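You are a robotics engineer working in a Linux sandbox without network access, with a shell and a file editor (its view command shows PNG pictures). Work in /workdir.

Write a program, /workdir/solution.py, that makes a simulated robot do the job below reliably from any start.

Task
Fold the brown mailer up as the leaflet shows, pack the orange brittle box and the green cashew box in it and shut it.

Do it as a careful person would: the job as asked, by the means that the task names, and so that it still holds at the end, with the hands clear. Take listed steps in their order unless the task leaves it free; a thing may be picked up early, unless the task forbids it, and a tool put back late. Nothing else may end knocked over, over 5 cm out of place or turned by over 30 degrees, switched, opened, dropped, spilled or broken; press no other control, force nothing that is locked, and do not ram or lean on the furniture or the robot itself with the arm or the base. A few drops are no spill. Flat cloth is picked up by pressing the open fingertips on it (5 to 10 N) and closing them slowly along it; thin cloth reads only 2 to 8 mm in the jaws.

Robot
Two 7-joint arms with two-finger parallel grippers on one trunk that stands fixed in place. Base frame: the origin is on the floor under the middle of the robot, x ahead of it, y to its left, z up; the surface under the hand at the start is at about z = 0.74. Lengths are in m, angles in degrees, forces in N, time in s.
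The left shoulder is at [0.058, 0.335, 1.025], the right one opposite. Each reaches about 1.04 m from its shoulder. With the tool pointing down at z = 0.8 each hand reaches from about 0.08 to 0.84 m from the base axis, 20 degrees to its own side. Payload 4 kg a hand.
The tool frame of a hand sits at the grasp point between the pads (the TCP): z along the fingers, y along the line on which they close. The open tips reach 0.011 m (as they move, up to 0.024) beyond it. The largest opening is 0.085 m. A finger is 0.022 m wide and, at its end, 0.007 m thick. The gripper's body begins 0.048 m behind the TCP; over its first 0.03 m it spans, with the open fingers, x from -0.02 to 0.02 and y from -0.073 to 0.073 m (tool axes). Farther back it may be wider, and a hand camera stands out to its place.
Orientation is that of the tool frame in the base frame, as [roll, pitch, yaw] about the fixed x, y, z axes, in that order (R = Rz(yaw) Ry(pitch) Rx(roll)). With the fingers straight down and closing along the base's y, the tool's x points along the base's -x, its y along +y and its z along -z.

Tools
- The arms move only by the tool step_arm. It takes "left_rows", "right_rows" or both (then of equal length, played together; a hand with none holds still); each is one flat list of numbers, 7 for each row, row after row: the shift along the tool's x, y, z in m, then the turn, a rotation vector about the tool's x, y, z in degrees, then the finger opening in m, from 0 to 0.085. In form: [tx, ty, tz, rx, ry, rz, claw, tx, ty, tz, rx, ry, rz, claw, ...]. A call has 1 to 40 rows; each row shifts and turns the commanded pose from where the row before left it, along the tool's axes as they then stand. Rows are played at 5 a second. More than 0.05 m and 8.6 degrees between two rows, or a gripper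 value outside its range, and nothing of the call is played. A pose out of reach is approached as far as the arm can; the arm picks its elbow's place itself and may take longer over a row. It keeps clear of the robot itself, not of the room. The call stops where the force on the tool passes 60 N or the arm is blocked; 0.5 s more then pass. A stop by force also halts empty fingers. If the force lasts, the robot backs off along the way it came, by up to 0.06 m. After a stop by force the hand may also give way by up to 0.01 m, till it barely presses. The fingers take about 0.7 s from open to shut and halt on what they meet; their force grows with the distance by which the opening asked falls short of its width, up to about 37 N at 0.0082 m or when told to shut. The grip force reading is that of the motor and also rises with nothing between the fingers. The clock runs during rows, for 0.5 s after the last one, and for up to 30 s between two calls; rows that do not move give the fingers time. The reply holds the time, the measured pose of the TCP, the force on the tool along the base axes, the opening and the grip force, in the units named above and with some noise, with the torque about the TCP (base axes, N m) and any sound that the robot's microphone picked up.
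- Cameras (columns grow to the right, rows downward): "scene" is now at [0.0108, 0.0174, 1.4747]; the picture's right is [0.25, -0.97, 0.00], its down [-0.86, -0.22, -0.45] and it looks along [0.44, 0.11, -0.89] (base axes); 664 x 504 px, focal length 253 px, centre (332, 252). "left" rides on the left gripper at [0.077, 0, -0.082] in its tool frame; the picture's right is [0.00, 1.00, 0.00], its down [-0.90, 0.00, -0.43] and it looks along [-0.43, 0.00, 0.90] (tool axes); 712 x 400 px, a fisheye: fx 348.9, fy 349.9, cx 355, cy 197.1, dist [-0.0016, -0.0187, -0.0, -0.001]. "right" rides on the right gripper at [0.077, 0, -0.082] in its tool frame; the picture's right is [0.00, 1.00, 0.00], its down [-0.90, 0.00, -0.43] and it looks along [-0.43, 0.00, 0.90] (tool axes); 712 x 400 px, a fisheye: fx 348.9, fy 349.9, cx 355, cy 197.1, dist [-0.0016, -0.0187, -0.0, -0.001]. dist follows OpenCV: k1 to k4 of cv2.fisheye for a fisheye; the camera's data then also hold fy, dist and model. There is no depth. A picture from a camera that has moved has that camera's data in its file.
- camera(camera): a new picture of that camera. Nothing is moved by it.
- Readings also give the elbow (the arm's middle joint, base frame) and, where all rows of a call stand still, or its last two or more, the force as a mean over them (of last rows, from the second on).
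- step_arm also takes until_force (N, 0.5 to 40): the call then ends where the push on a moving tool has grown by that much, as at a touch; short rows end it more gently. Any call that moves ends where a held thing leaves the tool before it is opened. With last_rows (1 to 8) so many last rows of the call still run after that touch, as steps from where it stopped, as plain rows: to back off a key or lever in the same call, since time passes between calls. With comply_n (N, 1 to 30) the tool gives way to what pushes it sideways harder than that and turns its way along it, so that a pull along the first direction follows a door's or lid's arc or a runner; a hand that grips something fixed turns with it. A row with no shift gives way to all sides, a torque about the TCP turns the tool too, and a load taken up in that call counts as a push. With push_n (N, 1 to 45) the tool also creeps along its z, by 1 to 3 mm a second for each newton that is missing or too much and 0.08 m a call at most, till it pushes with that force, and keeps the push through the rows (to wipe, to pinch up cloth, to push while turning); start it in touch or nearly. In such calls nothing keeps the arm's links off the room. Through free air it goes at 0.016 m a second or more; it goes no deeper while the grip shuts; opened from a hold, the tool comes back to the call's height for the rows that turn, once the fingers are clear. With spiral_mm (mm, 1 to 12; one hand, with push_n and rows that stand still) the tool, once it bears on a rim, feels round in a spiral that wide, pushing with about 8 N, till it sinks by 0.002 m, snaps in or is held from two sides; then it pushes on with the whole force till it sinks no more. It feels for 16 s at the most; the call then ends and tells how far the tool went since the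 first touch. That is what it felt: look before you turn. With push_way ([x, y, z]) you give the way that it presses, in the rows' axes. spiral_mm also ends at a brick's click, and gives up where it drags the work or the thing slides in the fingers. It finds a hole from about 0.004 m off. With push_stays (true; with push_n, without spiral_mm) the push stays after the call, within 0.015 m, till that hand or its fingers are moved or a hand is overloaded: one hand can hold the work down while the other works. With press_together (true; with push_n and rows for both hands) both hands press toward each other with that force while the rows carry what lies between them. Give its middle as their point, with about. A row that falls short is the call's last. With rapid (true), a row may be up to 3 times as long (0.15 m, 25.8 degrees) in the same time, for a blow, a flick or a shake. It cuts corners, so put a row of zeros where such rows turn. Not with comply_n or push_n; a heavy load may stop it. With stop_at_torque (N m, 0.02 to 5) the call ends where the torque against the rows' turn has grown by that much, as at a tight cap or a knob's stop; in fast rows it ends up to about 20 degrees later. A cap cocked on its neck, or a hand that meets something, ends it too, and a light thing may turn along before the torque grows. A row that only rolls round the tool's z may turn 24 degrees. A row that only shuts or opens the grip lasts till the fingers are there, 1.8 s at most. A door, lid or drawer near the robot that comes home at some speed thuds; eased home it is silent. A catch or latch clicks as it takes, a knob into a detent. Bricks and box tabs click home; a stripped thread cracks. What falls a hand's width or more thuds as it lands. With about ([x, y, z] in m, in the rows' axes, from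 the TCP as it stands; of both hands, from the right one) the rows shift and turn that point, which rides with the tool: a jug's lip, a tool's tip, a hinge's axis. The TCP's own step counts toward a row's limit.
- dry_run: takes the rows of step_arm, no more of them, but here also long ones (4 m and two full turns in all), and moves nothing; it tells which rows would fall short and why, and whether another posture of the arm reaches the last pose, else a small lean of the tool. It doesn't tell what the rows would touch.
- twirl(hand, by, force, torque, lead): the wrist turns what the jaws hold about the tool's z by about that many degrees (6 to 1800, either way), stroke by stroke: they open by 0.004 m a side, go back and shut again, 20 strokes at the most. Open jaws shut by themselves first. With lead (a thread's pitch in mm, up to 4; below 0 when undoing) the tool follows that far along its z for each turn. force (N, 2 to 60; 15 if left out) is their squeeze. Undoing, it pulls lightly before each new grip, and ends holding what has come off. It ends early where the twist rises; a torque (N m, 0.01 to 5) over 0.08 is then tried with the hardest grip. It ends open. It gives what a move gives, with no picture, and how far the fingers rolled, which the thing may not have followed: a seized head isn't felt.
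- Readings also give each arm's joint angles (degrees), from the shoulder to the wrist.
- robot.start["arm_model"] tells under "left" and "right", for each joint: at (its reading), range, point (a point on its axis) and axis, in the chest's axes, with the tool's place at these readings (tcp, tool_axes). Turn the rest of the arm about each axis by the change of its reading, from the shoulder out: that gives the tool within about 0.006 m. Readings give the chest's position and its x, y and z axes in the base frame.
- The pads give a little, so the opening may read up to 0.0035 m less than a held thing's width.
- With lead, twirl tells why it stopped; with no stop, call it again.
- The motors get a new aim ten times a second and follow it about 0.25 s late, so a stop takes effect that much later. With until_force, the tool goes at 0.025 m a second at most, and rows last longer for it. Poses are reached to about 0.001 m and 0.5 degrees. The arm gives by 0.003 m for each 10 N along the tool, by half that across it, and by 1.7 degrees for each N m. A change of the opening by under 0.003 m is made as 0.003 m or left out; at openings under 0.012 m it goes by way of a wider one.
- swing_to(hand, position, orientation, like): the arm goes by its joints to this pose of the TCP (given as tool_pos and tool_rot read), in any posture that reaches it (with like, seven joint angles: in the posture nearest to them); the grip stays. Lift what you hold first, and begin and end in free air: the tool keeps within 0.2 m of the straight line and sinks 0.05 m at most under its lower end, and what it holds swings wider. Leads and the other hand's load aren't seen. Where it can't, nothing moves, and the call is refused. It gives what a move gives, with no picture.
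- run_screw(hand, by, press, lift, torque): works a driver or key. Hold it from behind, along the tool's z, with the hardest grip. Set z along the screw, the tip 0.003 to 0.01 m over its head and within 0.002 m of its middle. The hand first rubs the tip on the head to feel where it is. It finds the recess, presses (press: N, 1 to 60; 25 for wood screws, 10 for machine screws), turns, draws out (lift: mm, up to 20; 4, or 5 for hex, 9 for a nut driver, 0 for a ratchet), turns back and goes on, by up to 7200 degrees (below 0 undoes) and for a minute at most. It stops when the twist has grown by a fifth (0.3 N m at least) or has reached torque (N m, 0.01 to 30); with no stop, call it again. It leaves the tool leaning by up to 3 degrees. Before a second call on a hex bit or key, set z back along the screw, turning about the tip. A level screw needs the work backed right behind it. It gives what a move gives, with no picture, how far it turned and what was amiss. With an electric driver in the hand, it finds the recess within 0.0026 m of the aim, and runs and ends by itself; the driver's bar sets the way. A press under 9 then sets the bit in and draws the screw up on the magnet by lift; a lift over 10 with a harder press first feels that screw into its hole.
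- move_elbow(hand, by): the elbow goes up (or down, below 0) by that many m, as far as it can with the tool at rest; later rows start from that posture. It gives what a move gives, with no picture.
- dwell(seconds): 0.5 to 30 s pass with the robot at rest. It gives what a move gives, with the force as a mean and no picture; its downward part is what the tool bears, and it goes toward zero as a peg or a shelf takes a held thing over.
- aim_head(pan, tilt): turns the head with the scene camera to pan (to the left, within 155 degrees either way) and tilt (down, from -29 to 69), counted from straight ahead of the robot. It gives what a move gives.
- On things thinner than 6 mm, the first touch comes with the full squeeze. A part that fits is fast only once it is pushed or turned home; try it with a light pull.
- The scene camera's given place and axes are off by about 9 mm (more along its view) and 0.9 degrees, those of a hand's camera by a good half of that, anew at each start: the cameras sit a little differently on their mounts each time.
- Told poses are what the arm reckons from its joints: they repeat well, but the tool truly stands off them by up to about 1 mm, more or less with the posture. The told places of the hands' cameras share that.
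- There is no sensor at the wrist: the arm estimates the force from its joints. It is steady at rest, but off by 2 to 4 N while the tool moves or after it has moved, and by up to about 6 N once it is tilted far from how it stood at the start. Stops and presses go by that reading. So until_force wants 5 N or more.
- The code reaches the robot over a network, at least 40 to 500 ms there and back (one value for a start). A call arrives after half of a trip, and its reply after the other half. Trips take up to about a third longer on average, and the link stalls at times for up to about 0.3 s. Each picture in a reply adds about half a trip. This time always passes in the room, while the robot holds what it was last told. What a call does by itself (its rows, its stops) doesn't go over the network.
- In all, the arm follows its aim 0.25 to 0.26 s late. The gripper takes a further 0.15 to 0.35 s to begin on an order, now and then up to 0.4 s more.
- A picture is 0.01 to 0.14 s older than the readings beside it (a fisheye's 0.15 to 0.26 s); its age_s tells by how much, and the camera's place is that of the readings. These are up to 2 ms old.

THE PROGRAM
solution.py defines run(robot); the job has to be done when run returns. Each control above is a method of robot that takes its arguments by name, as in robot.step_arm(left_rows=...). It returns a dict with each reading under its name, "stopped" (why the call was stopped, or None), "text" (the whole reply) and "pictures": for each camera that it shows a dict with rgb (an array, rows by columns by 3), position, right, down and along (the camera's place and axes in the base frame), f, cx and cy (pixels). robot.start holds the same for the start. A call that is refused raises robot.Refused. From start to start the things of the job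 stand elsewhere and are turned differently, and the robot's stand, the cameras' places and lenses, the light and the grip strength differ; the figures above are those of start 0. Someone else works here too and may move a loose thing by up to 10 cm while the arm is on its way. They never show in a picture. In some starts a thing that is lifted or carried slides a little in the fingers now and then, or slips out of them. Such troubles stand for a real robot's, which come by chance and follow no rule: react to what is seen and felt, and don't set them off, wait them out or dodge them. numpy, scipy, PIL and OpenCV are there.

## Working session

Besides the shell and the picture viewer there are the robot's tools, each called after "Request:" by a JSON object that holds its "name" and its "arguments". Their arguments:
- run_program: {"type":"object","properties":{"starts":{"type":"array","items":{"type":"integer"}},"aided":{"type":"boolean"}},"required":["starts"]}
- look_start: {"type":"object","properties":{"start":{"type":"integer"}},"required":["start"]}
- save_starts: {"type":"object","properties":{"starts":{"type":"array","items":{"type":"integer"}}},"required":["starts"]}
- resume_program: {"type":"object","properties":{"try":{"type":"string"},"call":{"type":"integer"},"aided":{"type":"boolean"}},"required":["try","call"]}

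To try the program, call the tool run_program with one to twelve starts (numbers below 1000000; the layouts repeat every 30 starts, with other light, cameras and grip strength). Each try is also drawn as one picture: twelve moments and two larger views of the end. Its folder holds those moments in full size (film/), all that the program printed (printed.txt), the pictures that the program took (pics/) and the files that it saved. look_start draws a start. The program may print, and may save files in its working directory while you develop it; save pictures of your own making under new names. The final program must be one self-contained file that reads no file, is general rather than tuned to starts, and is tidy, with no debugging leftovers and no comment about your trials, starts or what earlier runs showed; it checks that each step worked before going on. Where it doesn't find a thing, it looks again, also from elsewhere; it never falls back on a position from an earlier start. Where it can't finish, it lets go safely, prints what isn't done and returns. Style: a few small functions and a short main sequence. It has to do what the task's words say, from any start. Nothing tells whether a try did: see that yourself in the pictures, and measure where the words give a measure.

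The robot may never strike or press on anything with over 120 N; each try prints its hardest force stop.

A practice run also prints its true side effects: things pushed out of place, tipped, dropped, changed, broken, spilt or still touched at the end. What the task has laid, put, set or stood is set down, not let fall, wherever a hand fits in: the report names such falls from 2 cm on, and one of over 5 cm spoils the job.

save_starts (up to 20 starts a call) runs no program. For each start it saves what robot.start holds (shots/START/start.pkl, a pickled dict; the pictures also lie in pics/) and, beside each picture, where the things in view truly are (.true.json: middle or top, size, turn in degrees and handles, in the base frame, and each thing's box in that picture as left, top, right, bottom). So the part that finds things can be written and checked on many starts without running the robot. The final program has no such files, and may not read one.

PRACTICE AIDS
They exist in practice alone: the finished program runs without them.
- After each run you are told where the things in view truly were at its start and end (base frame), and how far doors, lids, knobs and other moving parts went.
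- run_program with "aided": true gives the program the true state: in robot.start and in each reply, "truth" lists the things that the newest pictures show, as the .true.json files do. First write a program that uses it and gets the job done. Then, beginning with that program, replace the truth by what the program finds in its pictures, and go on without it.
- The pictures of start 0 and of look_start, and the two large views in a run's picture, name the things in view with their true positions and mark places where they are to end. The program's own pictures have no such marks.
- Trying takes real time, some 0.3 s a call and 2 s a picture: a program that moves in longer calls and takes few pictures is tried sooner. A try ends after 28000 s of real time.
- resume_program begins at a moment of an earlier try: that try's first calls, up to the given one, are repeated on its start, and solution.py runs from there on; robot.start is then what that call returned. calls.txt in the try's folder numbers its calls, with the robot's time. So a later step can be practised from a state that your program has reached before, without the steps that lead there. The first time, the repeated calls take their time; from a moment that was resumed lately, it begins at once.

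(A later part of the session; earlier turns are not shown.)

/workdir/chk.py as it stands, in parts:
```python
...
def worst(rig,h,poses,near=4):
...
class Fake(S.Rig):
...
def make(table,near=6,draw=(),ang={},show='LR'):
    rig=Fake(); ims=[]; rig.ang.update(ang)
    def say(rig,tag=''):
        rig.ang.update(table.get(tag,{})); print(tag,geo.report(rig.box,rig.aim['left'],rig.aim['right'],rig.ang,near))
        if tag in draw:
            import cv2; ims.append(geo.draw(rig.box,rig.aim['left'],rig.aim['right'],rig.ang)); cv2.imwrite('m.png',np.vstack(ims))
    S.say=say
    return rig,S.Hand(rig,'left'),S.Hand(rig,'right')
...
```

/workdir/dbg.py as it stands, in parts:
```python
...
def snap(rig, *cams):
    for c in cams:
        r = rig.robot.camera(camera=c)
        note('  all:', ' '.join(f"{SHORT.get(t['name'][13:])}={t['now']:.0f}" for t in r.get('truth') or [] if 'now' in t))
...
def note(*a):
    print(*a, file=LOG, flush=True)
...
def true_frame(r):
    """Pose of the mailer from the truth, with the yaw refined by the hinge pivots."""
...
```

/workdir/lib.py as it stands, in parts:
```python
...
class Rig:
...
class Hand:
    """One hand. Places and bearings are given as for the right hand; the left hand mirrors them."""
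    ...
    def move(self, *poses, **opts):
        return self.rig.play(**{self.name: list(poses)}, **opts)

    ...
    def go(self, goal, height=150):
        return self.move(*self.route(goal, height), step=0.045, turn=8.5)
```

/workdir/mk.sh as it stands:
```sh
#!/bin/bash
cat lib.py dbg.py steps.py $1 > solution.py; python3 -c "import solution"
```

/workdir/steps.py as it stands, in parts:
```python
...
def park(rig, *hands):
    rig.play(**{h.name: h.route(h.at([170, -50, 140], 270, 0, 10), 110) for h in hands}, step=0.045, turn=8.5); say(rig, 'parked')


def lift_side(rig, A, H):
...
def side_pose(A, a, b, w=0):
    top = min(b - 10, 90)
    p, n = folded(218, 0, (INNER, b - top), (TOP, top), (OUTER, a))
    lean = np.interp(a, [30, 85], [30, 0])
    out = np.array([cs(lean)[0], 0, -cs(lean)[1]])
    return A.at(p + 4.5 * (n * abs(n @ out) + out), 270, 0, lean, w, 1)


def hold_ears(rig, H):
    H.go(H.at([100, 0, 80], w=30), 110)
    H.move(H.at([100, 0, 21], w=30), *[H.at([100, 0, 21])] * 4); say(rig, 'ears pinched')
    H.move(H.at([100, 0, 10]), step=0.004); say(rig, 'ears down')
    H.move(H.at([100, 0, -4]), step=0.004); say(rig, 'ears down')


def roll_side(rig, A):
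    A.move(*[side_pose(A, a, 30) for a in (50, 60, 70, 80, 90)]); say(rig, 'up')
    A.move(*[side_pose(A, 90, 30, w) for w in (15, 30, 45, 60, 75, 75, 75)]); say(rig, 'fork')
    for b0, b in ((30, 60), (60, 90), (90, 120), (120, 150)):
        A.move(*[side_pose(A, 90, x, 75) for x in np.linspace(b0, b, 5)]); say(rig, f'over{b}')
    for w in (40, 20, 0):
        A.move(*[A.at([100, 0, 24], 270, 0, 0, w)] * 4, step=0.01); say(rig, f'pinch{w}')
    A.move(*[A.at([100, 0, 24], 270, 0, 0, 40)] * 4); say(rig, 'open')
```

View /workdir/runs/034_start2/film.png

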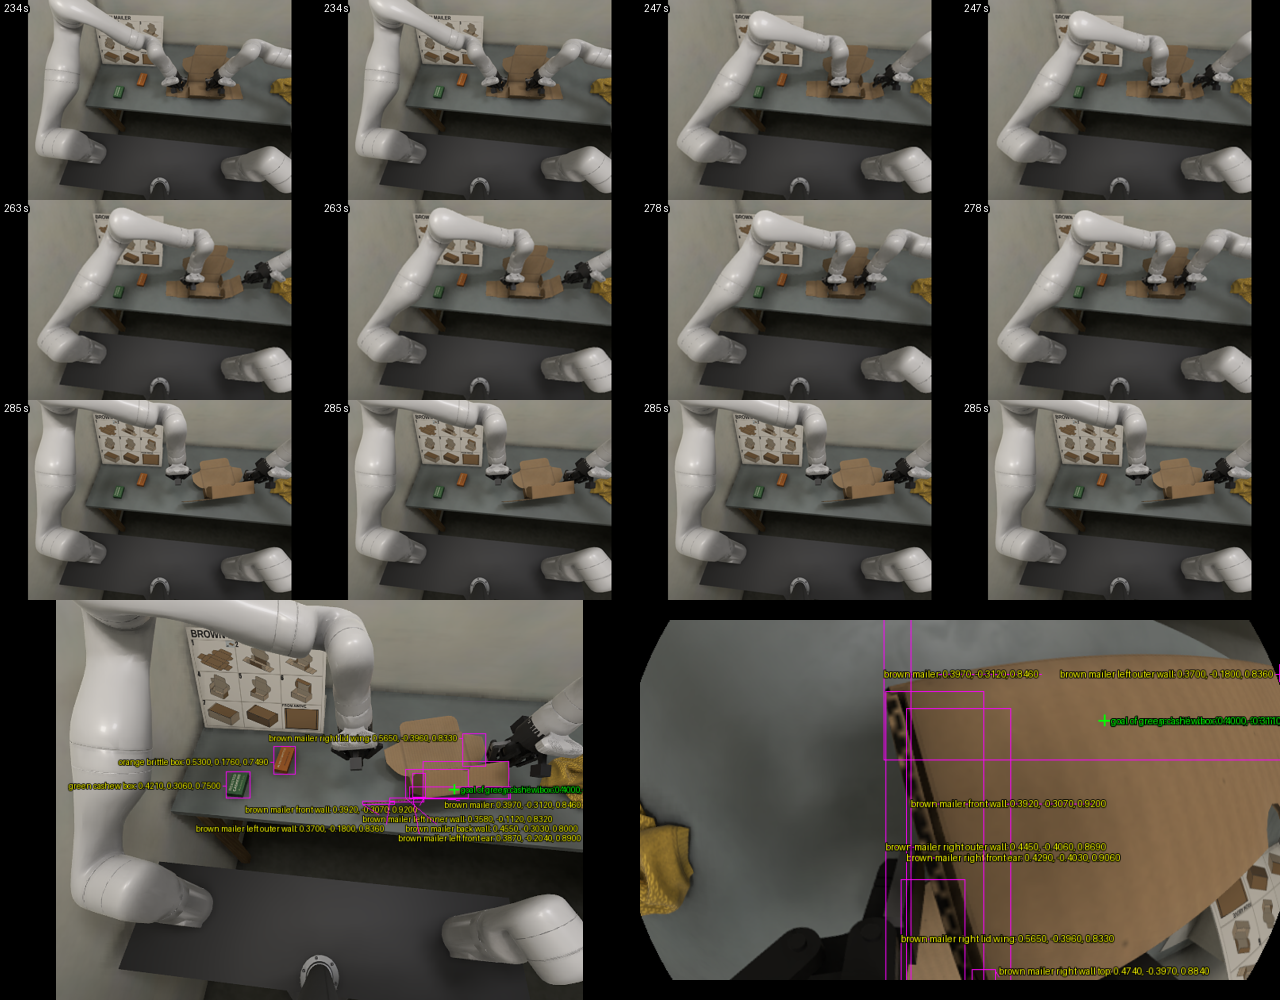

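```bash
cd /workdir && ./lg 2 200; echo; ./lg 3 200; echo; ./lg 4 200 | tail -75
```

```text
[hold] L-23,1,3 f-7,-2,25 R170,-52,140 f-1,0,-1 | M2,1,1 y0 B=70 F=75 lbe=87 lfe=90 rbe=88 rfe=89
[edge] L-23,1,3 f-7,-3,26 R210,0,4 w51 f11,0,3 | M2,1,1 y0
[side20] L-23,1,3 f-7,-3,26 R206,0,26 w52 f13,2,3 | M2,1,1 y0 ri=11 rt=10
[side40] L-23,1,3 f-7,-2,26 R193,0,46 w52 f12,0,7 | M2,1,1 y0 ri=32 rt=12
[side58] L-23,1,3 f-7,-2,26 R174,0,59 w51 f5,0,7 | M2,1,1 y0 ri=59 rt=8
[behind] L-22,1,3 f-7,-2,26 R255,-1,7 f-1,0,-2 | M2,1,1 y0 ri=26 rt=1
[up20] L-22,1,3 f-7,-2,26 R208,-0,51 f-0,1,-2 | M2,1,1 y0 ri=41 ro=13 rt=7
[up50] L-22,1,3 f-6,-2,25 R169,-0,96 f1,1,-0 | M3,1,1 y0 ri=51 ro=32 rt=10
[up90] L-22,1,3 f-6,-2,26 R92,-0,114 f-0,1,1 | M3,1,1 y0 ro=71
[fork] L-22,1,3 f-6,-2,26 R130,-0,113 w75 f0,0,-0 | M3,1,1 y0 ri=46 ro=76 rt=8
[over60] L-22,1,3 f-5,-2,26 R105,-0,95 w76 f-1,1,1 | M3,1,1 y0 ri=58 ro=85 rt=12
[over90] L-22,1,3 f-5,-2,26 R95,-1,70 w76 f-2,2,2 | M3,1,1 y0 ri=82 ro=89
[over120] L-22,1,4 f-5,-2,25 R98,-0,48 w76 f-2,1,3 | M3,1,1 y0 ri=106
[over150] L-22,1,4 f-4,-1,24 R102,0,42 w80 f-12,-3,24 | M3,1,1 y0 ri=108 rt=15
[pinch40] L-21,2,4 f-1,2,5 R88,1,43 w45 f2,-1,4 STOP row 4 (left hand): the force on the tool passed its limit at 60 N (the readings are from after the stop); the commanded pose is now the measured on

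[edge] L-23,0,4 f-5,-2,23 R210,1,4 w51 f5,0,5 | M1,-0,1 y0 B=71 F=75 lbe=87 lfe=90 rbe=88 rfe=89
[side4] L-23,0,3 f-5,-2,24 R209,0,12 w51 f7,2,-1 | M1,-0,1 y0 ri=2 rt=2
[side8] L-23,0,3 f-5,-2,24 R208,0,21 w51 f5,2,0 | M1,-0,1 y0 ri=5 ro=3 rt=5
[side12] L-23,0,3 f-5,-2,24 R206,0,30 w51 f6,2,-0 | M1,-0,1 y0 ri=7 ro=5 rt=7
[side16] L-23,0,3 f-5,-2,23 R203,0,38 w51 f4,2,-1 | M1,-0,1 y0 ri=9 ro=7 rt=9
[side20] L-23,0,3 f-5,-2,23 R200,-0,46 w51 f4,2,1 | M1,-0,1 y0 ri=10 ro=9 rt=11
[side25] L-23,0,3 f-5,-2,24 R196,-0,55 w51 f4,0,-0 | M1,-0,1 y0 ri=12 ro=12 rt=12
[side30] L-23,1,3 f-5,-2,24 R190,-0,64 w51 f4,1,-0 | M1,-0,1 y0 ri=14 rt=17
[side40] L-23,1,4 f-5,-2,23 R174,-1,79 w50 f-1,-0,-1 | M2,-0,1 y0 ri=-2 ro=0 rt=1
[edge] L-23,1,4 f-5,-1,23 R209,1,4 w51 f10,1,4 | M2,-0,1 y0
[side4] L-23,1,4 f-5,-1,23 R209,1,9 w51 f9,1,-1 | M2,-0,1 y0 ri=1 rt=4
[side8] L-23,1,4 f-5,-1,23 R208,1,19 w51 f9,2,1 | M2,-0,1 y0 ri=6 rt=8
[side12] L-23,1,4 f-5,-1,23 R205,1,28 w51 f6,1,-1 | M2,-0,1 y0 ri=9 rt=12
[side16] L-23,1,4 f-5,-1,23 R202,1,37 w51 f5,2,0 | M2,-0,1 y0 ri=12 rt=16
[side20] L-23,1,4 f-5,-1,23 R199,1,44 w51 f5,2,1 | M2,-0,1 y0 ro=3 rt=17
[side25] L-23,1,4 f-5,-1,23 R193,1,53 w51 f5,1,1 | M2,-0,1 y0 ri=15 rt=23
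[side30] L-23,1,4 f-5,-1,23 R187,0,62 w51 f4,1,0 | M2,-0,1 y0 ro=7 rt=28
[side40] L-23,1,4 f-5,-1,23 R171,0,77 w50 f0,0,-1 | M2,-0,1 y0 ri=-2 ro=0 rt=7

[pinch] L-17,34,7 f-8,-2,30 R120,90,20 w3 f1,0,-2 | M2,2,1 y-0 rbe=45
[wall] L-16,34,7 f-7,-2,30 R120,60,36 w3 f-1,2,-9 | M2,2,1 y-0 B=61
[let go] L-16,34,7 f-6,-2,29 R153,59,62 w30 f-1,-1,-3 | M3,2,1 y-0 B=24 rbe=30
[flat] L-16,34,7 f-5,-1,28 R149,76,9 f-3,-2,2 | M3,2,1 y-0 B=13 rbe=-1
[up] L-16,34,7 f-6,-1,28 R123,59,49 f-0,1,-1 | M3,2,1 y-0 B=16 rbe=12
[hold] L-54,-90,9 f-13,-4,41 R120,58,49 f-1,0,-1 | M0,0,2 y-0
[behind] L-53,-90,9 f-13,-3,42 R130,199,26 f-1,-0,-2 | M0,0,2 y-0 B=22
[B60] L-53,-90,9 f-13,-3,41 R131,146,112 f-1,1,-4 | M0,0,11 y-0 tilt9 B=43 F=9 LID=3 rw=7
[B82] L-53,-90,9 f-13,-4,42 R131,93,136 f-1,3,-1 | M-0,-1,13 y-0 tilt11 F=11 LID=6 lo=2 rw=10
[B92] L-53,-90,9 f-12,-3,41 R12,71,53 f1,4,1 | M0,0,2 y-0 B=91 F=0 LID=0 rw=1
[B110] L-53,-90,9 f-13,-3,42 R12,56,53 f-0,6,2 | M0,0,3 y-0 tilt1 B=107 ro=-2
[B125] L-53,-90,9 f-12,-3,42 R12,41,48 f0,3,2 | M0,0,3 y-0 tilt1 B=124 rbe=1 ro=-0
[B139] L-53,-90,9 f-12,-3,42 R11,31,41 f0,7,3 | M0,0,3 y-0 tilt1 B=136 lbe=-2 rbe=-1
[held] L-53,-90,9 f-11,-2,42 R11,30,40 f0,5,2 | M0,0,3 y-0 tilt1 lbe=-5 rbe=-5
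[off] L-53,-90,9 f-11,-2,42 R10,139,59 f-1,1,-0 | M0,0,2 y-0 B=79 lbe=-1 rbe=6
[out] L-53,-89,9 f-12,-3,42 R219,129,80 f-1,1,0 | M0,0,2 y-0
[hold] L-17,-31,6 f-7,-3,34 R221,129,80 f-2,0,0 | M2,1,1 y-0
[edge] L-17,-31,6 f-7,-3,34 R133,-91,4 w51 f10,1,4 | M2,1,1 y-0
[ear58] L-17,-31,6 f-6,-3,33 R101,-91,55 w50 f4,-0,4 | M2,1,1 y-0 rfe=64
[under] L-17,-31,6 f-5,-3,33 R111,-92,27 w50 f0,-0,-2 | M2,1,1 y-0 rfe=32
[pinch] L-16,-31,6 f-5,-3,33 R120,-91,20 w3 f-0,1,-1 | M2,1,1 y-0 rfe=45
[wall] L-16,-31,6 f-4,-3,32 R120,-67,37 w3 f0,-2,2 | M2,1,1 y-0 F=49
[let go] L-16,-31,6 f-5,-3,33 R155,-66,63 w30 f-2,0,-2 | M2,2,1 y-0 F=22 rfe=29
[flat] L-16,-30,6 f-4,-2,33 R150,-76,9 f-1,2,3 | M2,2,1 y-0 F=12 rfe=-1
[up] L-16,-30,6 f-4,-2,32 R125,-60,48 f-1,0,-1 | M3,2,1 y-0 F=16 rfe=11
[hold] L-12,12,4 f-5,-2,21 R122,-62,48 f-1,1,-0 | M0,0,1 y-0
[behind] L-12,12,4 f-5,-2,21 R30,-145,6 f-0,1,-0 | M0,0,1 y-0
[F90] L-11,15,4 f-2,2,20 R31,-76,47 f-1,-2,-1 | M1,4,1 y2 B=76 F=85
[F105] L-11,15,4 f-2,3,20 R31,-64,46 f0,-4,2 | M1,4,1 y2 F=98
[F120] L-12,15,5 f-2,2,21 R30,-53,44 f-1,-7,5 | M1,4,3 y2 tilt1 F=112 ro=-3 rt=2
[F141] L-12,16,4 f-1,3,19 R31,-38,33 f-1,-3,5 | M1,5,1 y2 F=135 lo=0 rfe=-0 ro=0
[held] L-12,16,4 f-1,3,19 R31,-38,32 f-1,-3,4 | M1,5,1 y2 lfe=-3 rfe=-3
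[off] L-12,16,4 f-1,2,19 R31,-106,39 f-1,1,-1 | M1,5,1 y2 F=80 lfe=-1 rfe=8
[parked] L-169,-50,140 f1,2,2 R171,-50,138 f-1,0,-0 | M1,4,1 y2
[hold] L-18,1,4 f-4,-1,18 R168,-60,138 f-2,-0,-1 | M1,-0,1 y0
[behind] L-18,1,4 f-4,-1,18 R151,85,32 f-1,1,1 <right hand out of reach, approached as far as the arm can: row 4 (row 4: joint 6, 7 at its end (1 is at the shoulder); short by 0.024 m and 2.0 degrees)
[ear1_45] L-18,1,4 f-4,-1,18 R146,86,22 f-2,1,1 <right hand out of reach, approached as far as the arm can: row 1 (row 1: joint 6, 7 at its end (1 is at the shoulder); short by 0.012 m and 1.0 degrees
[ear1_100] L-18,1,4 f-4,-1,18 R99,18,27 f-1,1,-2 | M1,1,1 y0 B=81 rbe=99
[ear1_150] L-18,1,4 f-4,-1,18 R64,31,24 f0,0,-1 | M1,1,1 y0 B=75 rbe=149
[off] L-18,1,4 f-3,-0,17 R139,20,27 f-2,1,-1 | M1,1,1 y0 rbe=88
[behind] L-18,1,4 f-3,-0,18 R141,-90,10 f-2,-1,-2 | M1,1,1 y0
[ear-1_45] L-18,1,4 f-3,-0,17 R142,-42,21 f-2,-1,-1 | M1,1,1 y0 rfe=44
[ear-1_100] L-18,1,4 f-3,-0,18 R100,-18,27 f0,1,-1 | M1,1,1 y0 rfe=102
[ear-1_150] L-18,1,4 f-2,0,17 R64,-32,24 f-0,1,-1 | M1,1,1 y0 F=77 rfe=151
[off] L-17,1,4 f-3,0,18 R140,-21,26 f-2,1,-1 | M1,1,1 y0 rfe=89
[parked] L-170,-50,139 f0,1,1 R169,-50,140 f-1,1,-2 | M1,-0,1 y0
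[hold] L-170,-50,140 f0,2,1 R20,1,3 f0,-3,20 q9,47,-59,88,39,59,103 e0.36,0.29,1.32 | M0,0,1 y0
[behind] L-141,90,10 f-0,2,2 R20,1,3 f0,-2,20 q9,88,-66,29,25,87,147 e0.48,0.28,1.04 | M0,0,1 y0
[ear1_45] L-141,41,22 f-1,2,2 R20,1,3 f0,-3,20 ELB0.41 q-11,78,-66,83,35,38,136 e0.46,0.41,1.12 | M0,0,1 y0 lbe=46
[ear1_100] L-99,19,27 f-1,1,2 R20,1,3 f0,-2,20 q-1,66,-52,97,40,13,121 e0.44,0.35,1.20 | M0,0,1 y0 lbe=99
[ear1_150] L-64,32,25 f-1,1,1 R20,1,3 f0,-2,20 q16,57,-35,94,39,9,110 e0.40,0.24,1.26 | M0,0,1 y0 B=71 lbe=147
[off] L-139,21,28 f1,3,0 R20,1,3 f1,-3,21 ELB0.42 q-12,75,-64,92,38,29,130 e0.45,0.42,1.14 | M0,1,1 y0 lbe=87
[behind] L-141,-89,10 f-0,1,2 R20,1,3 f0,-2,20 q52,41,6,120,43,-11,84 e0.23,0.11,1.34 | M0,1,1 y0
[ear-1_45] L-142,-41,22 f-2,0,1 R20,1,3 f0,-2,20 q4,57,-51,104,54,22,97 e0.41,0.32,1.26 | M-1,1,1 y0 lfe=44
[ear-1_100] L-99,-18,27 f-1,1,3 R20,1,3 f-0,-2,20 q4,67,-60,86,46,40,109 e0.45,0.31,1.19 | M-1,1,1 y0 lfe=102
[ear-1_150] L-64,-32,24 f-1,3,2 R20,1,3 f-0,-2,20 q9,71,-62,77,42,47,112 e0.45,0.28,1.17 | M-1,1,1 y0 F=75 lfe=151
[off] L-140,-21,26 f1,1,1 R20,1,3 f0,-2,20 q0,62,-56,98,51,29,104 e0.43,0.34,1.23 | M-1,1,1 y0 lfe=90
[parked] L-169,-50,140 f1,1,1 R169,-50,140 f-1,0,-2 q9,48,-60,88,41,60,102 e0.37,0.29,1.31 | M-1,1,1 y0
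[hold] L-23,1,3 f-5,-1,21 R170,-52,140 f-0,1,-2 | M2,-0,1 y0
[edge] L-22,1,3 f-5,-1,22 R210,1,4 w51 f8,-0,3 | M2,-0,1 y0
[side10] L-22,1,3 f-5,-1,21 R207,0,26 w51 f5,2,-0 | M2,-0,1 y0 ri=8 ro=2 rt=8
[side30] L-22,1,3 f-5,-1,21 R187,-0,63 w50 f-1,1,-0 | M2,-0,1 y0 ri=-2 ro=0 rt=2
[side60] L-22,1,3 f-5,-1,22 R138,-0,103 w50 f-1,1,-1 | M2,-0,1 y0
[behind] L-22,1,3 f-5,-1,22 R287,0,39 w75 f0,0,-1 | M2,-0,1 y0
[up] L-22,1,3 f-4,-1,21 R154,-1,115 w75 f-0,-0,-1 | M2,-0,1 y0
[over30] L-22,1,3 f-4,-1,21 R124,-0,111 w75 f0,-0,0 | M2,-0,1 y0
[over60] L-22,1,3 f-4,-1,21 R105,-1,94 w75 f-0,0,0 | M2,-0,1 y0
[over90] L-22,1,3 f-4,-1,21 R89,-0,69 w75 f-0,1,-1 | M2,-0,1 y0
[over120] L-22,1,3 f-4,-1,21 R93,-1,44 w75 f0,0,-0 | M2,-0,1 y0
[over150] L-22,1,3 f-4,-1,21 R109,-0,26 w75 f-1,-0,-1 | M2,-0,1 y0
[pinch40] L-22,1,3 f-4,-1,21 R99,-0,23 w40 f0,0,0 | M2,-0,1 y0
[pinch20] L-22,1,3 f-4,-1,21 R99,-0,23 w20 f0,-0,-0 | M2,1,1 y0
[pinch0] L-22,1,3 f-4,-1,21 R100,-0,23 w3 f-0,1,-1 | M2,1,1 y0 rbe=92 rfe=92
[open] L-22,1,3 f-4,-0,21 R99,-0,23 w40 f-0,1,-0 | M2,1,1 y0 rbe=88 rfe=89
[parked] L-169,-50,140 f1,2,0 R170,-50,139 f-1,-0,-1 | M2,-0,1 y0
```

```bash
cd /workdir && grep -E "[BF]=1[3-9][0-9]" runs/*/log.txt | sed -e 's/runs\///' -e 's/_start[0-9]*\/log.txt//' | cut -c1-210; echo; grep -n -B3 -A6 -E "B=13[0-9]" runs/02[2-5]*/log.txt | sed -e 's/runs\///' -e 's/_start[0-9]*\/log.txt//' | cut -c1-200 | head -50
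```

```text
025:[B150] L-151,-20,5 f-7,-2,32 R-31,-57,78 f0,1,2 | M-4,13,4 y5 tilt1 B=132 LID=33 T=-12 lbe=-7 lfe=3 lo=1 lt=3 lw=-1
025:[B160] L-151,-20,5 f-7,-2,32 R-31,-45,46 f-1,-0,3 | M-4,13,2 y5 B=136 LID=45 T=-12 lbe=-7 lfe=3 lt=3 lw=-1
025:[B170] L-150,-18,5 f-4,0,30 R-30,-31,29 f2,-11,17 | M-4,18,1 y6 B=136 LID=64 T=-20 lbe=-7 lfe=3 lt=2 lw=-1
025:[B180] L-149,-14,5 f-2,7,26 R-31,-15,27 f4,-20,49 | M-9,39,1 y12 B=135 LID=66 T=-21 lbe=-7 lfe=3 lt=2 lw=-1
027:[B139] L-53,-91,9 f-11,-4,44 R10,30,41 f-1,7,3 | M-1,0,2 y0 tilt1 B=136 lbe=-2 lfe=1 rbe=-1 rw=1
027:[held] L-53,-91,10 f-10,-4,44 R11,29,40 f-1,6,2 | M-1,0,2 y0 tilt1 B=137 lbe=-4 lfe=1 rbe=-4 rw=1
028:[B139] L-53,-92,11 f-1,1,6 R10,29,40 f-0,5,2 | M1,-3,2 y-1 B=135 lfe=1 rw=1
028:[held] L-52,-92,11 f-0,1,6 R10,28,39 f-0,4,2 | M1,-3,2 y-1 B=136 lbe=-2 lfe=1 rbe=-2 rw=1
028:[F141] L-13,17,4 f-3,3,25 R30,-39,33 f-2,-2,5 | M2,4,1 y1 B=74 F=135 lbe=-1 rbe=9
028:[held] L-12,17,4 f-3,3,25 R30,-39,33 f-1,-2,4 | M2,4,1 y1 B=74 F=135 lbe=-1 lfe=-2 rbe=9 rfe=-2
029:[B139] L-53,-91,9 f-11,-4,41 R10,31,41 f-1,6,3 | M1,-0,3 y0 tilt1 B=136 lbe=-2 rbe=-1
029:[F141] L-13,15,4 f-1,2,20 R30,-37,33 f-2,-4,6 | M1,7,1 y2 F=135 lo=0 rfe=-0 ro=0
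031:[B139] L-53,-90,9 f-12,-3,42 R11,31,41 f0,7,3 | M0,0,3 y-0 tilt1 B=136 lbe=-2 rbe=-1
031:[F141] L-12,16,4 f-1,3,19 R31,-38,33 f-1,-3,5 | M1,5,1 y2 F=135 lo=0 rfe=-0 ro=0

025-14-[B60] L-151,-20,5 f-7,-2,32 R40,181,167 f0,0,-3 | M-4,11,14 y4 tilt6 B=56 LID=8 lbe=-1 lfe=4 lo=4 lt=3 rbe=29
025-15-[B90] L-151,-20,5 f-7,-2,32 R26,78,209 f6,3,5 | M-5,10,24 y4 tilt10 B=90 LID=5 T=-12 lbe=-8 lfe=6 lo=7 lt=5 rbe=29
025-16-[B120] L-151,-20,5 f-8,-2,32 R-4,-26,175 f-1,2,-1 | M-4,13,6 y5 tilt3 B=120 LID=8 T=-12 lbe=-7 lfe=3 lo=2 lt=3 lw=-1 rbe=18
025:17:[B150] L-151,-20,5 f-7,-2,32 R-31,-57,78 f0,1,2 | M-4,13,4 y5 tilt1 B=132 LID=33 T=-12 lbe=-7 lfe=3 lo=1 lt=3 lw=-1
025:18:[B160] L-151,-20,5 f-7,-2,32 R-31,-45,46 f-1,-0,3 | M-4,13,2 y5 B=136 LID=45 T=-12 lbe=-7 lfe=3 lt=3 lw=-1
025-19-[off] L-150,-20,5 f-7,-2,32 R39,165,178 f-1,0,-2 | M-4,13,2 y5 B=72 LID=20 T=-12 lbe=-7 lfe=3 lt=3 lw=-1 rbe=12
025:20:[B170] L-150,-18,5 f-4,0,30 R-30,-31,29 f2,-11,17 | M-4,18,1 y6 B=136 LID=64 T=-20 lbe=-7 lfe=3 lt=2 lw=-1
025-21-[off] L-149,-19,5 f-4,0,30 R40,164,178 f-0,0,-2 | M-4,18,2 y6 B=78 LID=32 T=-14 lbe=-7 lfe=3 lt=2 lw=-1 rbe=11
025:22:[B180] L-149,-14,5 f-2,7,26 R-31,-15,27 f4,-20,49 | M-9,39,1 y12 B=135 LID=66 T=-21 lbe=-7 lfe=3 lt=2 lw=-1
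025-23-[off] L-149,-14,5 f-3,6,28 R39,165,179 f-1,1,-1 | M-9,39,2 y12 B=81 LID=35 T=-13 lbe=-8 lfe=3 lt=2 lw=-1 rbe=10
025-24-[hold] L-17,-32,6 f-11,-2,33 R215,-88,279 f0,0,0 | M19,18,1 y-4 B=72 LID=33 lbe=-8 lfe=3 lo=2 lt=1 lw=1 rbe=10
025-25-[edge] L-17,-31,6 f-11,-2,33 R141,-93,4 w53 f20,-1,3 | M19,18,1 y-5 B=72 LID=33 lbe=-8 lfe=3 lo=2 lt=1 ri=1
025-26-[ear58] L-17,-31,6 f-10,-2,32 R102,-91,58 w51 f4,1,10 | M19,18,1 y-5 B=72 LID=33 lbe=-8 lfe=3 lo=2 lt=1 rfe=71 ri=1
025-27-[under] L-17,-31,6 f-9,-2,32 R110,-93,27 w50 f0,2,-1 | M19,18,1 y-5 B=72 LID=33 lbe=-8 lfe=3 lo=2 lt=1 rfe=38 ri=1
025-28-[pinch] L-17,-31,6 f-10,-2,32 R122,-92,15 w4 f2,3,-3 | M19,19,1 y-5 B=72 LID=33 lbe=-8 lfe=3 lo=2 lt=1 rbe=10 rfe=46 ri=1
```

```bash
cd /workdir
python3 - <<'E'
import re
s=open('steps.py').read()
a=s.index('def hold_ears'); 
s=s[:a]+'''def hold_ears(rig, H):
    def at(z, w): return H.at([99, -2, z], 180, w=w)
    H.go(at(80, 80), 110); say(rig, 'above')
    H.move(at(68, 80), at(60, 80), step=0.004); say(rig, 'on ears')
    for part in ((76, 72, 68), (64, 60, 56), (52, 48, 48, 48)):
        H.move(*[at(np.interp(w, [48, 80], [50, 59]), w) for w in part]); say(rig, f'ears{part[-1]}')


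def roll_side(rig, A):
    A.move(*[side_pose(A, a, 30) for a in (50, 60, 70, 80, 90)]); say(rig, 'up')
    A.move(*[side_pose(A, 90, 30, w) for w in (15, 30, 45, 60, 75, 75, 75)]); say(rig, 'fork')
    for b0, b in ((30, 60), (60, 90), (90, 120), (120, 150)):
        A.move(*[side_pose(A, 90, x, 75) for x in np.linspace(b0, b, 5)]); say(rig, f'over{b}')
    for w in (40, 30, 20, 12, 0):
        A.move(*[A.at([100, 0, 24], 270, 0, 0, w)] * 4, step=0.01); say(rig, f'pinch{w}')
'''
open('steps.py','w').write(s)
E
cat > e7.py <<'E'

def locate(rig):
    if not any(t['name'] == 'brown mailer' for t in rig.last['truth']): note('no truth')
    rig.box = true_frame(rig.last)
    return rig.box

def run(robot):
    rig = Rig(robot); L, R = Hand(rig, 'left'), Hand(rig, 'right')
    locate(rig); lift_side(rig, R, L)
    L.move(L.at([25, 0, 60], 270, 0, 15)); locate(rig)
    hold_ears(rig, L); roll_side(rig, R)
    snap(rig, 'right')
    R.move(*[R.at([100, 0, 24], 270, 0, 0, w) for w in (20, 40, 60, 75, 75, 75)]); say(rig, 'open')
    L.move(L.at([99, -2, 100], 180, w=48)); say(rig, 'free')
    R.move(R.at([100, 0, 100], 270, 0, 0, 75)); say(rig, 'up')
    park(rig, L, R); snap(rig, 'scene')
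E
./mk.sh e7.py && cat > c.py <<'E'
from chk import *
t={'ears68':dict(B=79,F=79),'ears56':dict(B=85,F=85),'ears48':dict(B=89,F=89),'up':dict(ro=90,ri=25,rt=5),'pinch20':dict(rt=90,ri=90)}
for b in (60,90,120,150): t[f'over{b}']=dict(rt=b/2,ri=b/2)
rig,L,R=make(t,ang=dict(B=73,F=75,lbe=88,lfe=88,rbe=90,rfe=90,ro=38,ri=19),draw=('ears48','over90'),near=12)
rig.aim['left']=L.at([25, 0, 60], 270, 0, 15); rig.aim['right']=S.side_pose(R,35,25)
S.hold_ears(rig,L); S.roll_side(rig,R)
E
python3 c.py | ./flt
```

```text
above  L: R: ri/padP -0.4 ri/folP -0.3 | hands 172 (L cam, R link)
on ears  L: lbe/padN -0.8 lbe/folN -0.6 lfe/padP -1.0 lfe/folP -0.7 R: ri/padP -0.4 ri/folP -0.3 | hands 171 (L cam, R link)
ears68  L: lbe/padN -0.8 lbe/folN -0.6 lfe/padP -0.9 lfe/folP -0.8 R: ri/padP -0.4 ri/folP -0.3 | hands 171 (L cam, R link)
ears56  L: LID/link 5.3 lbe/padN -0.8 lbe/folN -0.6 lfe/padP -0.9 lfe/folP -0.8 lw/link 5.3 R: ri/padP -0.4 ri/folP -0.3 | hands 171 (L cam, R link)
ears48  L: LID/link -1.2 lbe/padN -0.8 lbe/folN -0.6 lfe/padP -0.9 lfe/folP -0.8 lw/link -1.2 R: ri/padP -0.4 ri/folP -0.3 | hands 171 (L cam, R link)
up  L: LID/link -1.2 lbe/padN -0.8 lbe/folN -0.6 lfe/padP -0.9 lfe/folP -0.8 lw/link -1.2 R: T/body 7.8 ri/padP 0.0 ri/folP -1.3 | hands 32 (L cam, R link)
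fork  L: LID/link -1.2 lbe/padN -0.8 lbe/folN -0.6 lfe/padP -0.9 lfe/folP -0.8 lw/link -1.2 R: ri/padP 0.0 ri/folP -1.3 | hands 53 (L cam, R link)
over60  L: LID/link -1.2 lbe/padN -0.8 lbe/folN -0.6 lfe/padP -0.9 lfe/folP -0.8 lw/link -1.2 R: LID/body 7.3 T/body 7.4 rw/body 7.8 ri/padP -1.3 ri/folP 0.8 | hands 30 (L cam, R link)
over90  L: LID/link -1.2 lbe/padN -0.8 lbe/folN -0.6 lfe/padP -0.9 lfe/folP -0.8 lw/link -1.2 R: LID/body 6.8 T/body 7.4 rw/body 6.8 ri/padP -0.7 ri/folP -0.7 | hands 21 (L cam, R link)
over120  L: LID/link -1.2 lbe/padN -0.8 lbe/folN -0.6 lfe/padP -0.9 lfe/folP -0.8 lw/link -1.2 R: LID/body 6.4 rw/body 6.4 ri/padP -1.2 ri/folP 3.6 | hands 34 (L cam, R link)
over150  L: LID/link -1.2 lbe/padN -0.8 lbe/folN -0.6 lfe/padP -0.9 lfe/folP -0.8 lw/link -1.2 R: LID/body 6.1 rw/body 6.1 ri/padP -0.7 ri/folP 6.9 | hands 54 (L cam, R link)
pinch40  L: LID/link -1.2 lbe/padN -0.8 lbe/folN -0.6 lfe/padP -0.9 lfe/folP -0.8 lw/link -1.2 R: LID/body 6.2 rw/body 6.2 ri/padP -1.3 ri/folP -0.4 | hands 48 (L cam, R link)
pinch30  L: LID/link -1.2 lbe/padN -0.8 lbe/folN -0.6 lfe/padP -0.9 lfe/folP -0.8 lw/link -1.2 R: LID/body 6.2 rw/body 6.2 ro/padN 10.3 ro/folN 11.9 rt/padP 11.7 ri/padP -1.2 ri/folP -0.8 | hands 50 (
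pinch20  L: LID/link -1.2 lbe/padN -0.8 lbe/folN -0.6 lfe/padP -0.9 lfe/folP -0.8 lw/link -1.2 R: LID/body 6.2 rbe/padN 8.6 rfe/padN 8.6 rw/body 6.2 ro/padN 5.3 ro/folN 7.0 rt/padP 6.6 rt/folP 8.0 ri/
pinch12  L: LID/link -1.2 lbe/padN -0.8 lbe/folN -0.6 lfe/padP -0.9 lfe/folP -0.8 lw/link -1.2 R: LID/body 6.2 rbe/padN 4.6 rbe/link 9.5 rfe/padN 4.6 rfe/link 9.5 rw/body 6.2 ro/padN 1.3 ro/folN 3.0 r
pinch0  L: LID/link -1.2 lbe/padN -0.8 lbe/folN -0.6 lfe/padP -0.9 lfe/folP -0.8 lw/link -1.2 R: LID/body 6.2 rbe/padP -1.3 rbe/folN 5.6 rfe/padP -1.3 rfe/folN 5.6 rw/body 6.2 ro/padN -1.2 ro/folN -0.
```

Request:
{"name": "resume_program", "arguments": {"try": "runs/031_start2", "call": 85, "aided": true}}

```text
start 2: the program ran to its end; ended at 306 s after 36 calls; force stops 0; side effects: none; picture: runs/035_start2/film.png
truly, at the start (base frame, m): brown mailer middle [0.482, -0.13, 0.741], turned -85.0 degrees; orange brittle box middle [0.53, 0.176, 0.749], turned -7.0 degrees; brown mailer inside top [0.486, -0.13, 0.743], turned -85.0 degrees; green cashew box middle [0.421, 0.306, 0.75], turned -1.0 degrees; brown mailer right outer wall middle [0.494, -0.264, 0.741], turned to 0.0 degrees (shut 90.0, open 0.0); brown mailer right wall top middle [0.497, -0.299, 0.741], turned to 0.0 degrees (shut 90.0, open 0.0); brown mailer right front ear middle [0.402, -0.265, 0.741], turned to -0.0 degrees (shut 90.0, open 0.0); brown mailer right back ear middle [0.585, -0.248, 0.741], turned to 0.0 degrees (shut 90.0, open 0.0); brown mailer right inner wall middle [0.5, -0.333, 0.741], turned to 0.0 degrees (shut 90.0, open 0.0); brown mailer front wall middle [0.389, -0.139, 0.741], turned to 0.0 degrees (shut 90.0, open 0.0); brown mailer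 back wall middle [0.574, -0.121, 0.741], turned to -0.0 degrees (shut 90.0, open 0.0); leaflet middle [0.728, 0.278, 0.873], turned -92.0 degrees; brown mailer right lid wing middle [0.677, -0.228, 0.741], turned to 0.0 degrees (shut 90.0, open 0.0); brown mailer left inner wall middle [0.463, 0.073, 0.741], turned to 0.0 degrees (shut 90.0, open 0.0); brown mailer lid middle [0.665, -0.113, 0.741], turned to -0.0 degrees (shut 90.0, open 0.0); brown mailer left wall top middle [0.466, 0.039, 0.741], turned to 0.0 degrees (shut 90.0, open 0.0)
truly, at the end (base frame, m): brown mailer middle [0.494, -0.225, 0.741], turned -87.0 degrees; orange brittle box middle [0.53, 0.176, 0.749], turned -7.0 degrees; brown mailer inside top [0.498, -0.224, 0.743], turned -87.0 degrees; green cashew box middle [0.421, 0.306, 0.75], turned -1.0 degrees; brown mailer right inner wall middle [0.501, -0.34, 0.811], turned to 76.1 degrees (shut 90.0, open 0.0); brown mailer right wall top middle [0.502, -0.367, 0.795], turned to 27.4 degrees (shut 90.0, open 0.0); brown mailer right front ear middle [0.461, -0.328, 0.776], turned to 87.3 degrees (shut 90.0, open 0.0); brown mailer left front ear middle [0.45, -0.127, 0.776], turned to 89.4 degrees (shut 90.0, open 0.0); brown mailer right lid wing middle [0.584, -0.335, 0.863], turned to 1.1 degrees (shut 90.0, open 0.0); brown mailer left lid wing middle [0.572, -0.105, 0.863], turned to 0.0 degrees (shut 90.0, open 0.0); brown mailer right outer wall middle [0.501, -0.347, 0.766], turned to 51.8 degrees (shut 90.0, open 0.0); brown mailer left wall top middle [0.485, -0.055, 0.742], turned to 0.3 degrees (shut 90.0, open 0.0); brown mailer left inner wall middle [0.483, -0.021, 0.742], turned to -0.0 degrees (shut 90.0, open 0.0);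 brown mailer right back ear middle [0.54, -0.323, 0.776], turned to 87.3 degrees (shut 90.0, open 0.0); brown mailer left back ear middle [0.529, -0.121, 0.776], turned to 86.7 degrees (shut 90.0, open 0.0); brown mailer left outer wall middle [0.487, -0.09, 0.742], turned to 0.3 degrees (shut 90.0, open 0.0)
truly, parts that move: brown mailer right outer wall turns from 90 (shut) to 0 (open) degrees: 0 at the start, -0.1 to 90.5 on the way, 51.8 at the end; brown mailer right wall top turns from 90 (shut) to 0 (open) degrees: 0 at the start, 0 to 56.9 on the way, 27.4 at the end; brown mailer right front ear turns from 90 (shut) to 0 (open) degrees: -0 at the start, -0 to 90.1 on the way, 87.3 at the end; brown mailer right back ear turns from 90 (shut) to 0 (open) degrees: 0 at the start, 0 to 90.1 on the way, 87.3 at the end; brown mailer right inner wall turns from 90 (shut) to 0 (open) degrees: 0 at the start, 0 to 133 on the way, 76.1 at the end; brown mailer front wall turns from 90 (shut) to 0 (open) degrees: 0 at the start, 0 to 92.2 on the way, 84 at the end; brown mailer back wall turns from 90 (shut) to 0 (open) degrees: -0 at the start, -0 to 84 on the way, 84 at the end; brown mailer right lid wing turns from 90 (shut) to 0 (open) degrees: 0 at the start, 0 to 1.2 on the way, 1.1 at the end
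```

```bash
cd /workdir && ./lg 1 220 | tail -24
```

```text
[up90] L-22,1,3 f-4,-0,22 R93,-1,113 f1,0,-0 | M2,1,1 y0 ro=79
[back] L-22,1,3 f-5,-1,24 R191,-1,76 f-2,0,-2 | M2,1,1 y0 ri=21 ro=38 rt=4
[above] L-99,-2,80 w80 f-0,2,2 R190,0,75 f-2,0,-2 | M0,0,1 y0
[on ears] L-98,-1,66 w81 f1,1,9 R190,-0,75 f-2,0,-2 | M0,0,1 y0 F=78 lfe=92
[ears68] L-98,-2,60 w70 f1,1,6 R190,-0,75 f-2,0,-2 | M0,0,1 y0 F=89
[ears56] L-98,-2,58 w57 f-1,-0,10 R190,-0,75 f-2,0,-2 | M0,0,1 y0 F=92
[ears48] L-98,-3,59 w48 f-1,-2,13 R190,-0,75 f-2,0,-2 | M0,0,1 y0
[up] L-97,-3,59 w48 f-1,-1,13 R88,0,112 f0,1,-0 | M0,0,1 y0 ri=29 ro=87 rt=8
[fork] L-97,-3,59 w48 f-1,-1,13 R125,0,112 w75 f-1,0,0 | M0,0,1 y0
[over60] L-97,-3,59 w48 f-1,-1,13 R103,0,93 w75 f1,-1,2 | M0,0,1 y0 rbe=90 ri=46 ro=90 rt=16
[over90] L-97,-3,59 w48 f-1,-1,13 R93,-1,66 w75 f-1,1,2 | M0,0,1 y0 ri=79 rt=18
[over120] L-97,-3,59 w48 f-1,-2,14 R97,1,45 w75 f-1,0,3 | M0,0,1 y0 ri=105
[over150] L-97,-3,59 w48 f-1,-2,14 R111,-0,27 w75 f-2,1,2 | M0,0,1 y0 ri=132
[pinch40] L-96,-2,59 w48 f-0,1,13 R98,-0,23 w41 f-3,-0,1 | M1,-0,1 y0 rt=20
[pinch30] L-96,-2,58 w47 f0,0,12 R98,-0,23 w30 f-4,1,-0 | M5,1,1 y-1 lfe=89 rt=23
[pinch20] L-96,-1,59 w47 f-1,2,3 R99,0,23 w22 f-1,1,-0 STOP row 4 (right hand): the held thing left the tool; the commanded pose is now the measured one | M6,1,1 y-1 lbe=85 ri=129 rt=33
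[pinch12] L-96,-2,59 w46 f-1,1,4 R100,0,23 w14 f1,1,-1 | M3,-0,2 y0 lbe=88 lfe=92 ri=126 rt=45
[pinch0] L-96,-2,60 w46 f-1,1,5 R100,0,23 w9 f-1,1,-2 | M-0,-1,2 y0 lbe=91 lfe=97 ri=123 rt=57
  all: ri=122 ro=90 rt=57 rfe=90 rbe=90 lfe=97 lbe=91 lo=0 lw=0 rw=1 lt=0 F=91
[open] L-95,-2,60 w46 f-0,1,4 R100,-0,24 w76 f-1,1,-0 | M-0,-1,1 y0 ri=105 ro=87 rt=37
[free] L-99,-4,98 w46 f0,2,1 R100,0,24 w76 f-1,1,1 | M1,-1,1 y0 B=84 F=84 lbe=87 lfe=90
[up] L-99,-3,98 w46 f0,2,0 R100,0,100 w76 f-0,1,-1 | M4,-1,1 y0 rbe=87 rfe=87 ri=76 ro=52 rt=27
[parked] L-170,-50,139 f-0,1,0 R170,-49,140 f-1,-0,-0 | M4,-1,1 y0
  all: ri=76 rt=27 rfe=87 lfe=89 rw=1 lw=0 ro=52 lt=0 li=-0 rbe=87 lbe=87 lo=0
```

```bash
cd /workdir && ls runs/035_start2/pics runs/035_start2/film && tail -42 runs/035_start2/calls.txt | cut -c1-90
```

```text
runs/035_start2/film:
00_234s.png
01_247s.png
02_247s.png
03_261s.png
04_261s.png
05_277s.png
06_277s.png
07_291s.png
08_291s.png
09_306s.png
10_306s.png
11_306s.png

runs/035_start2/pics:
148_right.json
148_right.png
153_scene.json
153_scene.png
80 218.2 s step_arm
81 220.2 s step_arm
82 222.2 s step_arm
83 232.7 s dwell
84 234.3 s step_arm
85 237.2 s step_arm
86 239.2 s step_arm
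87 240.2 s step_arm
88 242.0 s step_arm
89 244.2 s step_arm
90 245.4 s step_arm
91 246.4 s step_arm
92 247.2 s step_arm
93 248.1 s step_arm
94 250.3 s step_arm
95 252.5 s step_arm
96 253.7 s step_arm
97 255.0 s step_arm
98 256.8 s step_arm
99 258.0 s step_arm
100 261.2 s step_arm
101 262.8 s step_arm
102 269.8 s step_arm
103 276.6 s step_arm
104 278.2 s step_arm
105 280.0 s step_arm
106 282.0 s step_arm
107 283.6 s step_arm
108 285.1 s step_arm
109 286.7 s step_arm
110 288.3 s step_arm
111 289.9 s step_arm
112 291.3 s step_arm
113 294.6 s step_arm
114 296.0 s step_arm
115 297.8 s step_arm
116 297.9 s camera
117 300.2 s step_arm
118 301.2 s step_arm
119 302.4 s step_arm
120 305.6 s step_arm
121 305.7 s camera
```

```bash
cd /workdir && python3 - <<'E'
from PIL import Image
a=Image.open('runs/035_start2/pics/148_right.png').convert('RGB'); b=Image.open('runs/035_start2/pics/153_scene.png').convert('RGB')
b=b.crop((380,60,620,240)).resize((533,400),Image.LANCZOS)
m=Image.new('RGB',(712+533,400)); m.paste(a,(0,0)); m.paste(b,(712,0)); m.save('m.png')
E
```

```text
(no output)
```

View /workdir/m.png

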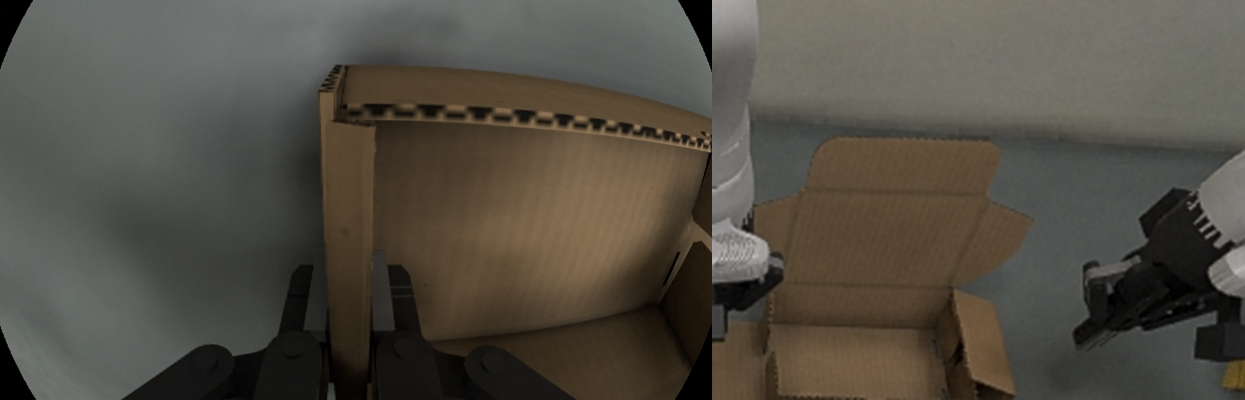

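```bash
cd /workdir
cat > e8.py <<'E'

def locate(rig):
    if not any(t['name'] == 'brown mailer' for t in rig.last['truth']): note('no truth')
    rig.box = true_frame(rig.last)
    return rig.box

def seat(rig, A, H):
    def top(z): return H.at([-104, -42, z], 270, 0, 52)
    H.move(H.at([96, -2, 100], 180, w=48)); say(rig, 'free')
    A.move(A.at([100, 0, 14]), A.at([100, 0, 2]), step=0.004); say(rig, 'drag')
    A.move(A.at([100, 0, 12]), step=0.004); say(rig, 'undrag')
    H.move(H.at([60, -42, 120], 270, 0, 10), H.at([-20, -42, 100], 270, 0, 52), top(90)); say(rig, 'over')
    H.move(top(74), step=0.004); say(rig, 'touch')
    A.move(*[A.at([100, 0, 12], w=12)] * 5); say(rig, 'loose')
    for z in (70, 66, 62, 58, 54):
        H.move(top(z), top(z), step=0.002); say(rig, f'press{z}')
    A.move(*[A.at([100, 0, 12])] * 5); say(rig, 'tight')
    H.move(top(90)); say(rig, 'off')

def run(robot):
    rig = Rig(robot); L, R = Hand(rig, 'left'), Hand(rig, 'right')
    rig.aim['right'] = rig.aim['right'][:2] + (0,)
    locate(rig); seat(rig, R, L)
    snap(rig, 'right')
    R.move(*[R.at([100, 0, 24], 270, 0, 0, w) for w in (20, 40, 60, 75, 75, 75)]); say(rig, 'open')
    L.move(L.at([-20, -42, 100], 270, 0, 52), L.at([60, -42, 120], 270, 0, 10))
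    R.move(R.at([100, 0, 100], 270, 0, 0, 75)); say(rig, 'up')
    snap(rig, 'right')
    park(rig, L, R); snap(rig, 'scene')
E
./mk.sh e8.py && cat > c.py <<'E'
from chk import *
rig,L,R=make({},ang=dict(B=88,F=88,lbe=88,lfe=88,rbe=90,rfe=90,ro=90,ri=122,rt=58),draw=('touch',),near=8)
rig.aim['left']=L.at([96,-2, 60], 180,w=48); rig.aim['right']=R.at([100,0,23])
S.seat(rig,R,L)
rig.aim['left']=L.at([96,-2, 100], 180,w=48)
print(worst(rig,'left',[L.at([60, -42, 120], 270, 0, 10), L.at([-20, -42, 100], 270, 0, 52), L.at([-104, -42, 90], 270, 0, 52)],8))
E
python3 c.py | ./flt | sed -e 's/R:.*|/|/'
```

```text
free  L: LID/link 2.8 T/link -0.4 lw/link 4.4 | hands 49 (L cam, R
drag  L: LID/link 2.8 T/link -0.4 lw/link 4.4 | hands 
undrag  L: LID/link 2.8 T/link -0.4 lw/link 4.4 | han
over  L: | hands 1 (L link, R cam)
touch  L: rfe/padP 6.2 ro/padP 4.8 ro/folP 7.6 rt/padP 0.3 rt/folP 1.5 ri/padP 1.1 ri/folP 2.4 R: LID/body 7.9 rbe/padP -1.3 rbe/folN 0.2 rfe/padP -1.3 rfe/folN 0.2 rw/body 7.9 ro/padN -1.2 ro/folN -1
loose  L: rfe/padP 6.2 ro/padP 4.8 ro/folP 7.6 rt/padP 0.3 rt/folP 1.5 ri/padP 1.1 ri/folP 2.4 R: LID/body 7.9 rbe/padN 4.6 rbe/folN 6.2 rfe/padN 4.6 rfe/folN 6.2 rw/body 7.9 ro/padN 1.3 ro/link 2.9 r
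press70  L: rfe/padP 2.2 rfe/folP 4.4 ro/padP 2.0 ro/folP 5.1 rt/padP -1.3 rt/folP 0.1 ri/padP -1.2 ri/folP -1.2 R: LID/body 7.9 rbe/padN 4.6 rbe/folN 6.2 rfe/padN 4.6 rfe/folN 6.2 rw/body 7.9 ro/padN
press66  L: rfe/padP -1.0 rfe/folP 1.3 ro/padP 0.1 ro/folP 4.6 rt/padP -1.3 rt/folP 3.2 ri/padP -1.2 ri/folP -1.2 R: LID/body 7.9 rbe/padN 4.6 rbe/folN 6.2 rfe/padN 4.6 rfe/folN 6.2 rw/body 7.9 ro/pad
press62  L: F/link 6.9 rfe/padP -1.3 rfe/folP 1.3 ro/padP -1.0 ro/folP 4.6 rt/padP -0.6 rt/folN 4.4 ri/padP -1.2 ri/folP -1.2 R: LID/body 7.9 rbe/padN 4.6 rbe/folN 6.2 rfe/padN 4.6 rfe/folN 6.2 rw/bod
press58  L: F/link 6.7 rfe/padP -1.3 rfe/folP 1.3 ro/padP -1.0 ro/folN 1.7 rt/padN -1.2 rt/folN 1.3 ri/padP -1.2 ri/folP -1.2 R: LID/body 7.9 rbe/padN 4.6 rbe/folN 6.2 rfe/padN 4.6 rfe/folN 6.2 rw/bod
press54  L: F/link 4.6 rfe/padP -1.3 rfe/folP 1.3 ro/padN -1.2 ro/folN -0.8 rt/padN -1.2 rt/folN -1.1 ri/padP -1.2 ri/folP -1.2 R: LID/body 7.9 rbe/padN 4.6 rbe/folN 6.2 rfe/padN 4.6 rfe/folN 6.2 rw/b
tight  L: F/link 4.6 rfe/padP -1.3 rfe/folP 1.3 ro/padN -1.2 ro/folN -0.8 rt/padN -1.2 rt/folN -1.1 ri/padP -1.2 ri/folP -1.2 R: LID/body 7.9 rbe/padP -1.3 rbe/folN 0.2 rfe/padP -1.3 rfe/folN 0.2 rw/b
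off  L: | hands 1 (L link, R cam)
LID/link@0:7 T/link@0:4 HAND/link@2:-7
```

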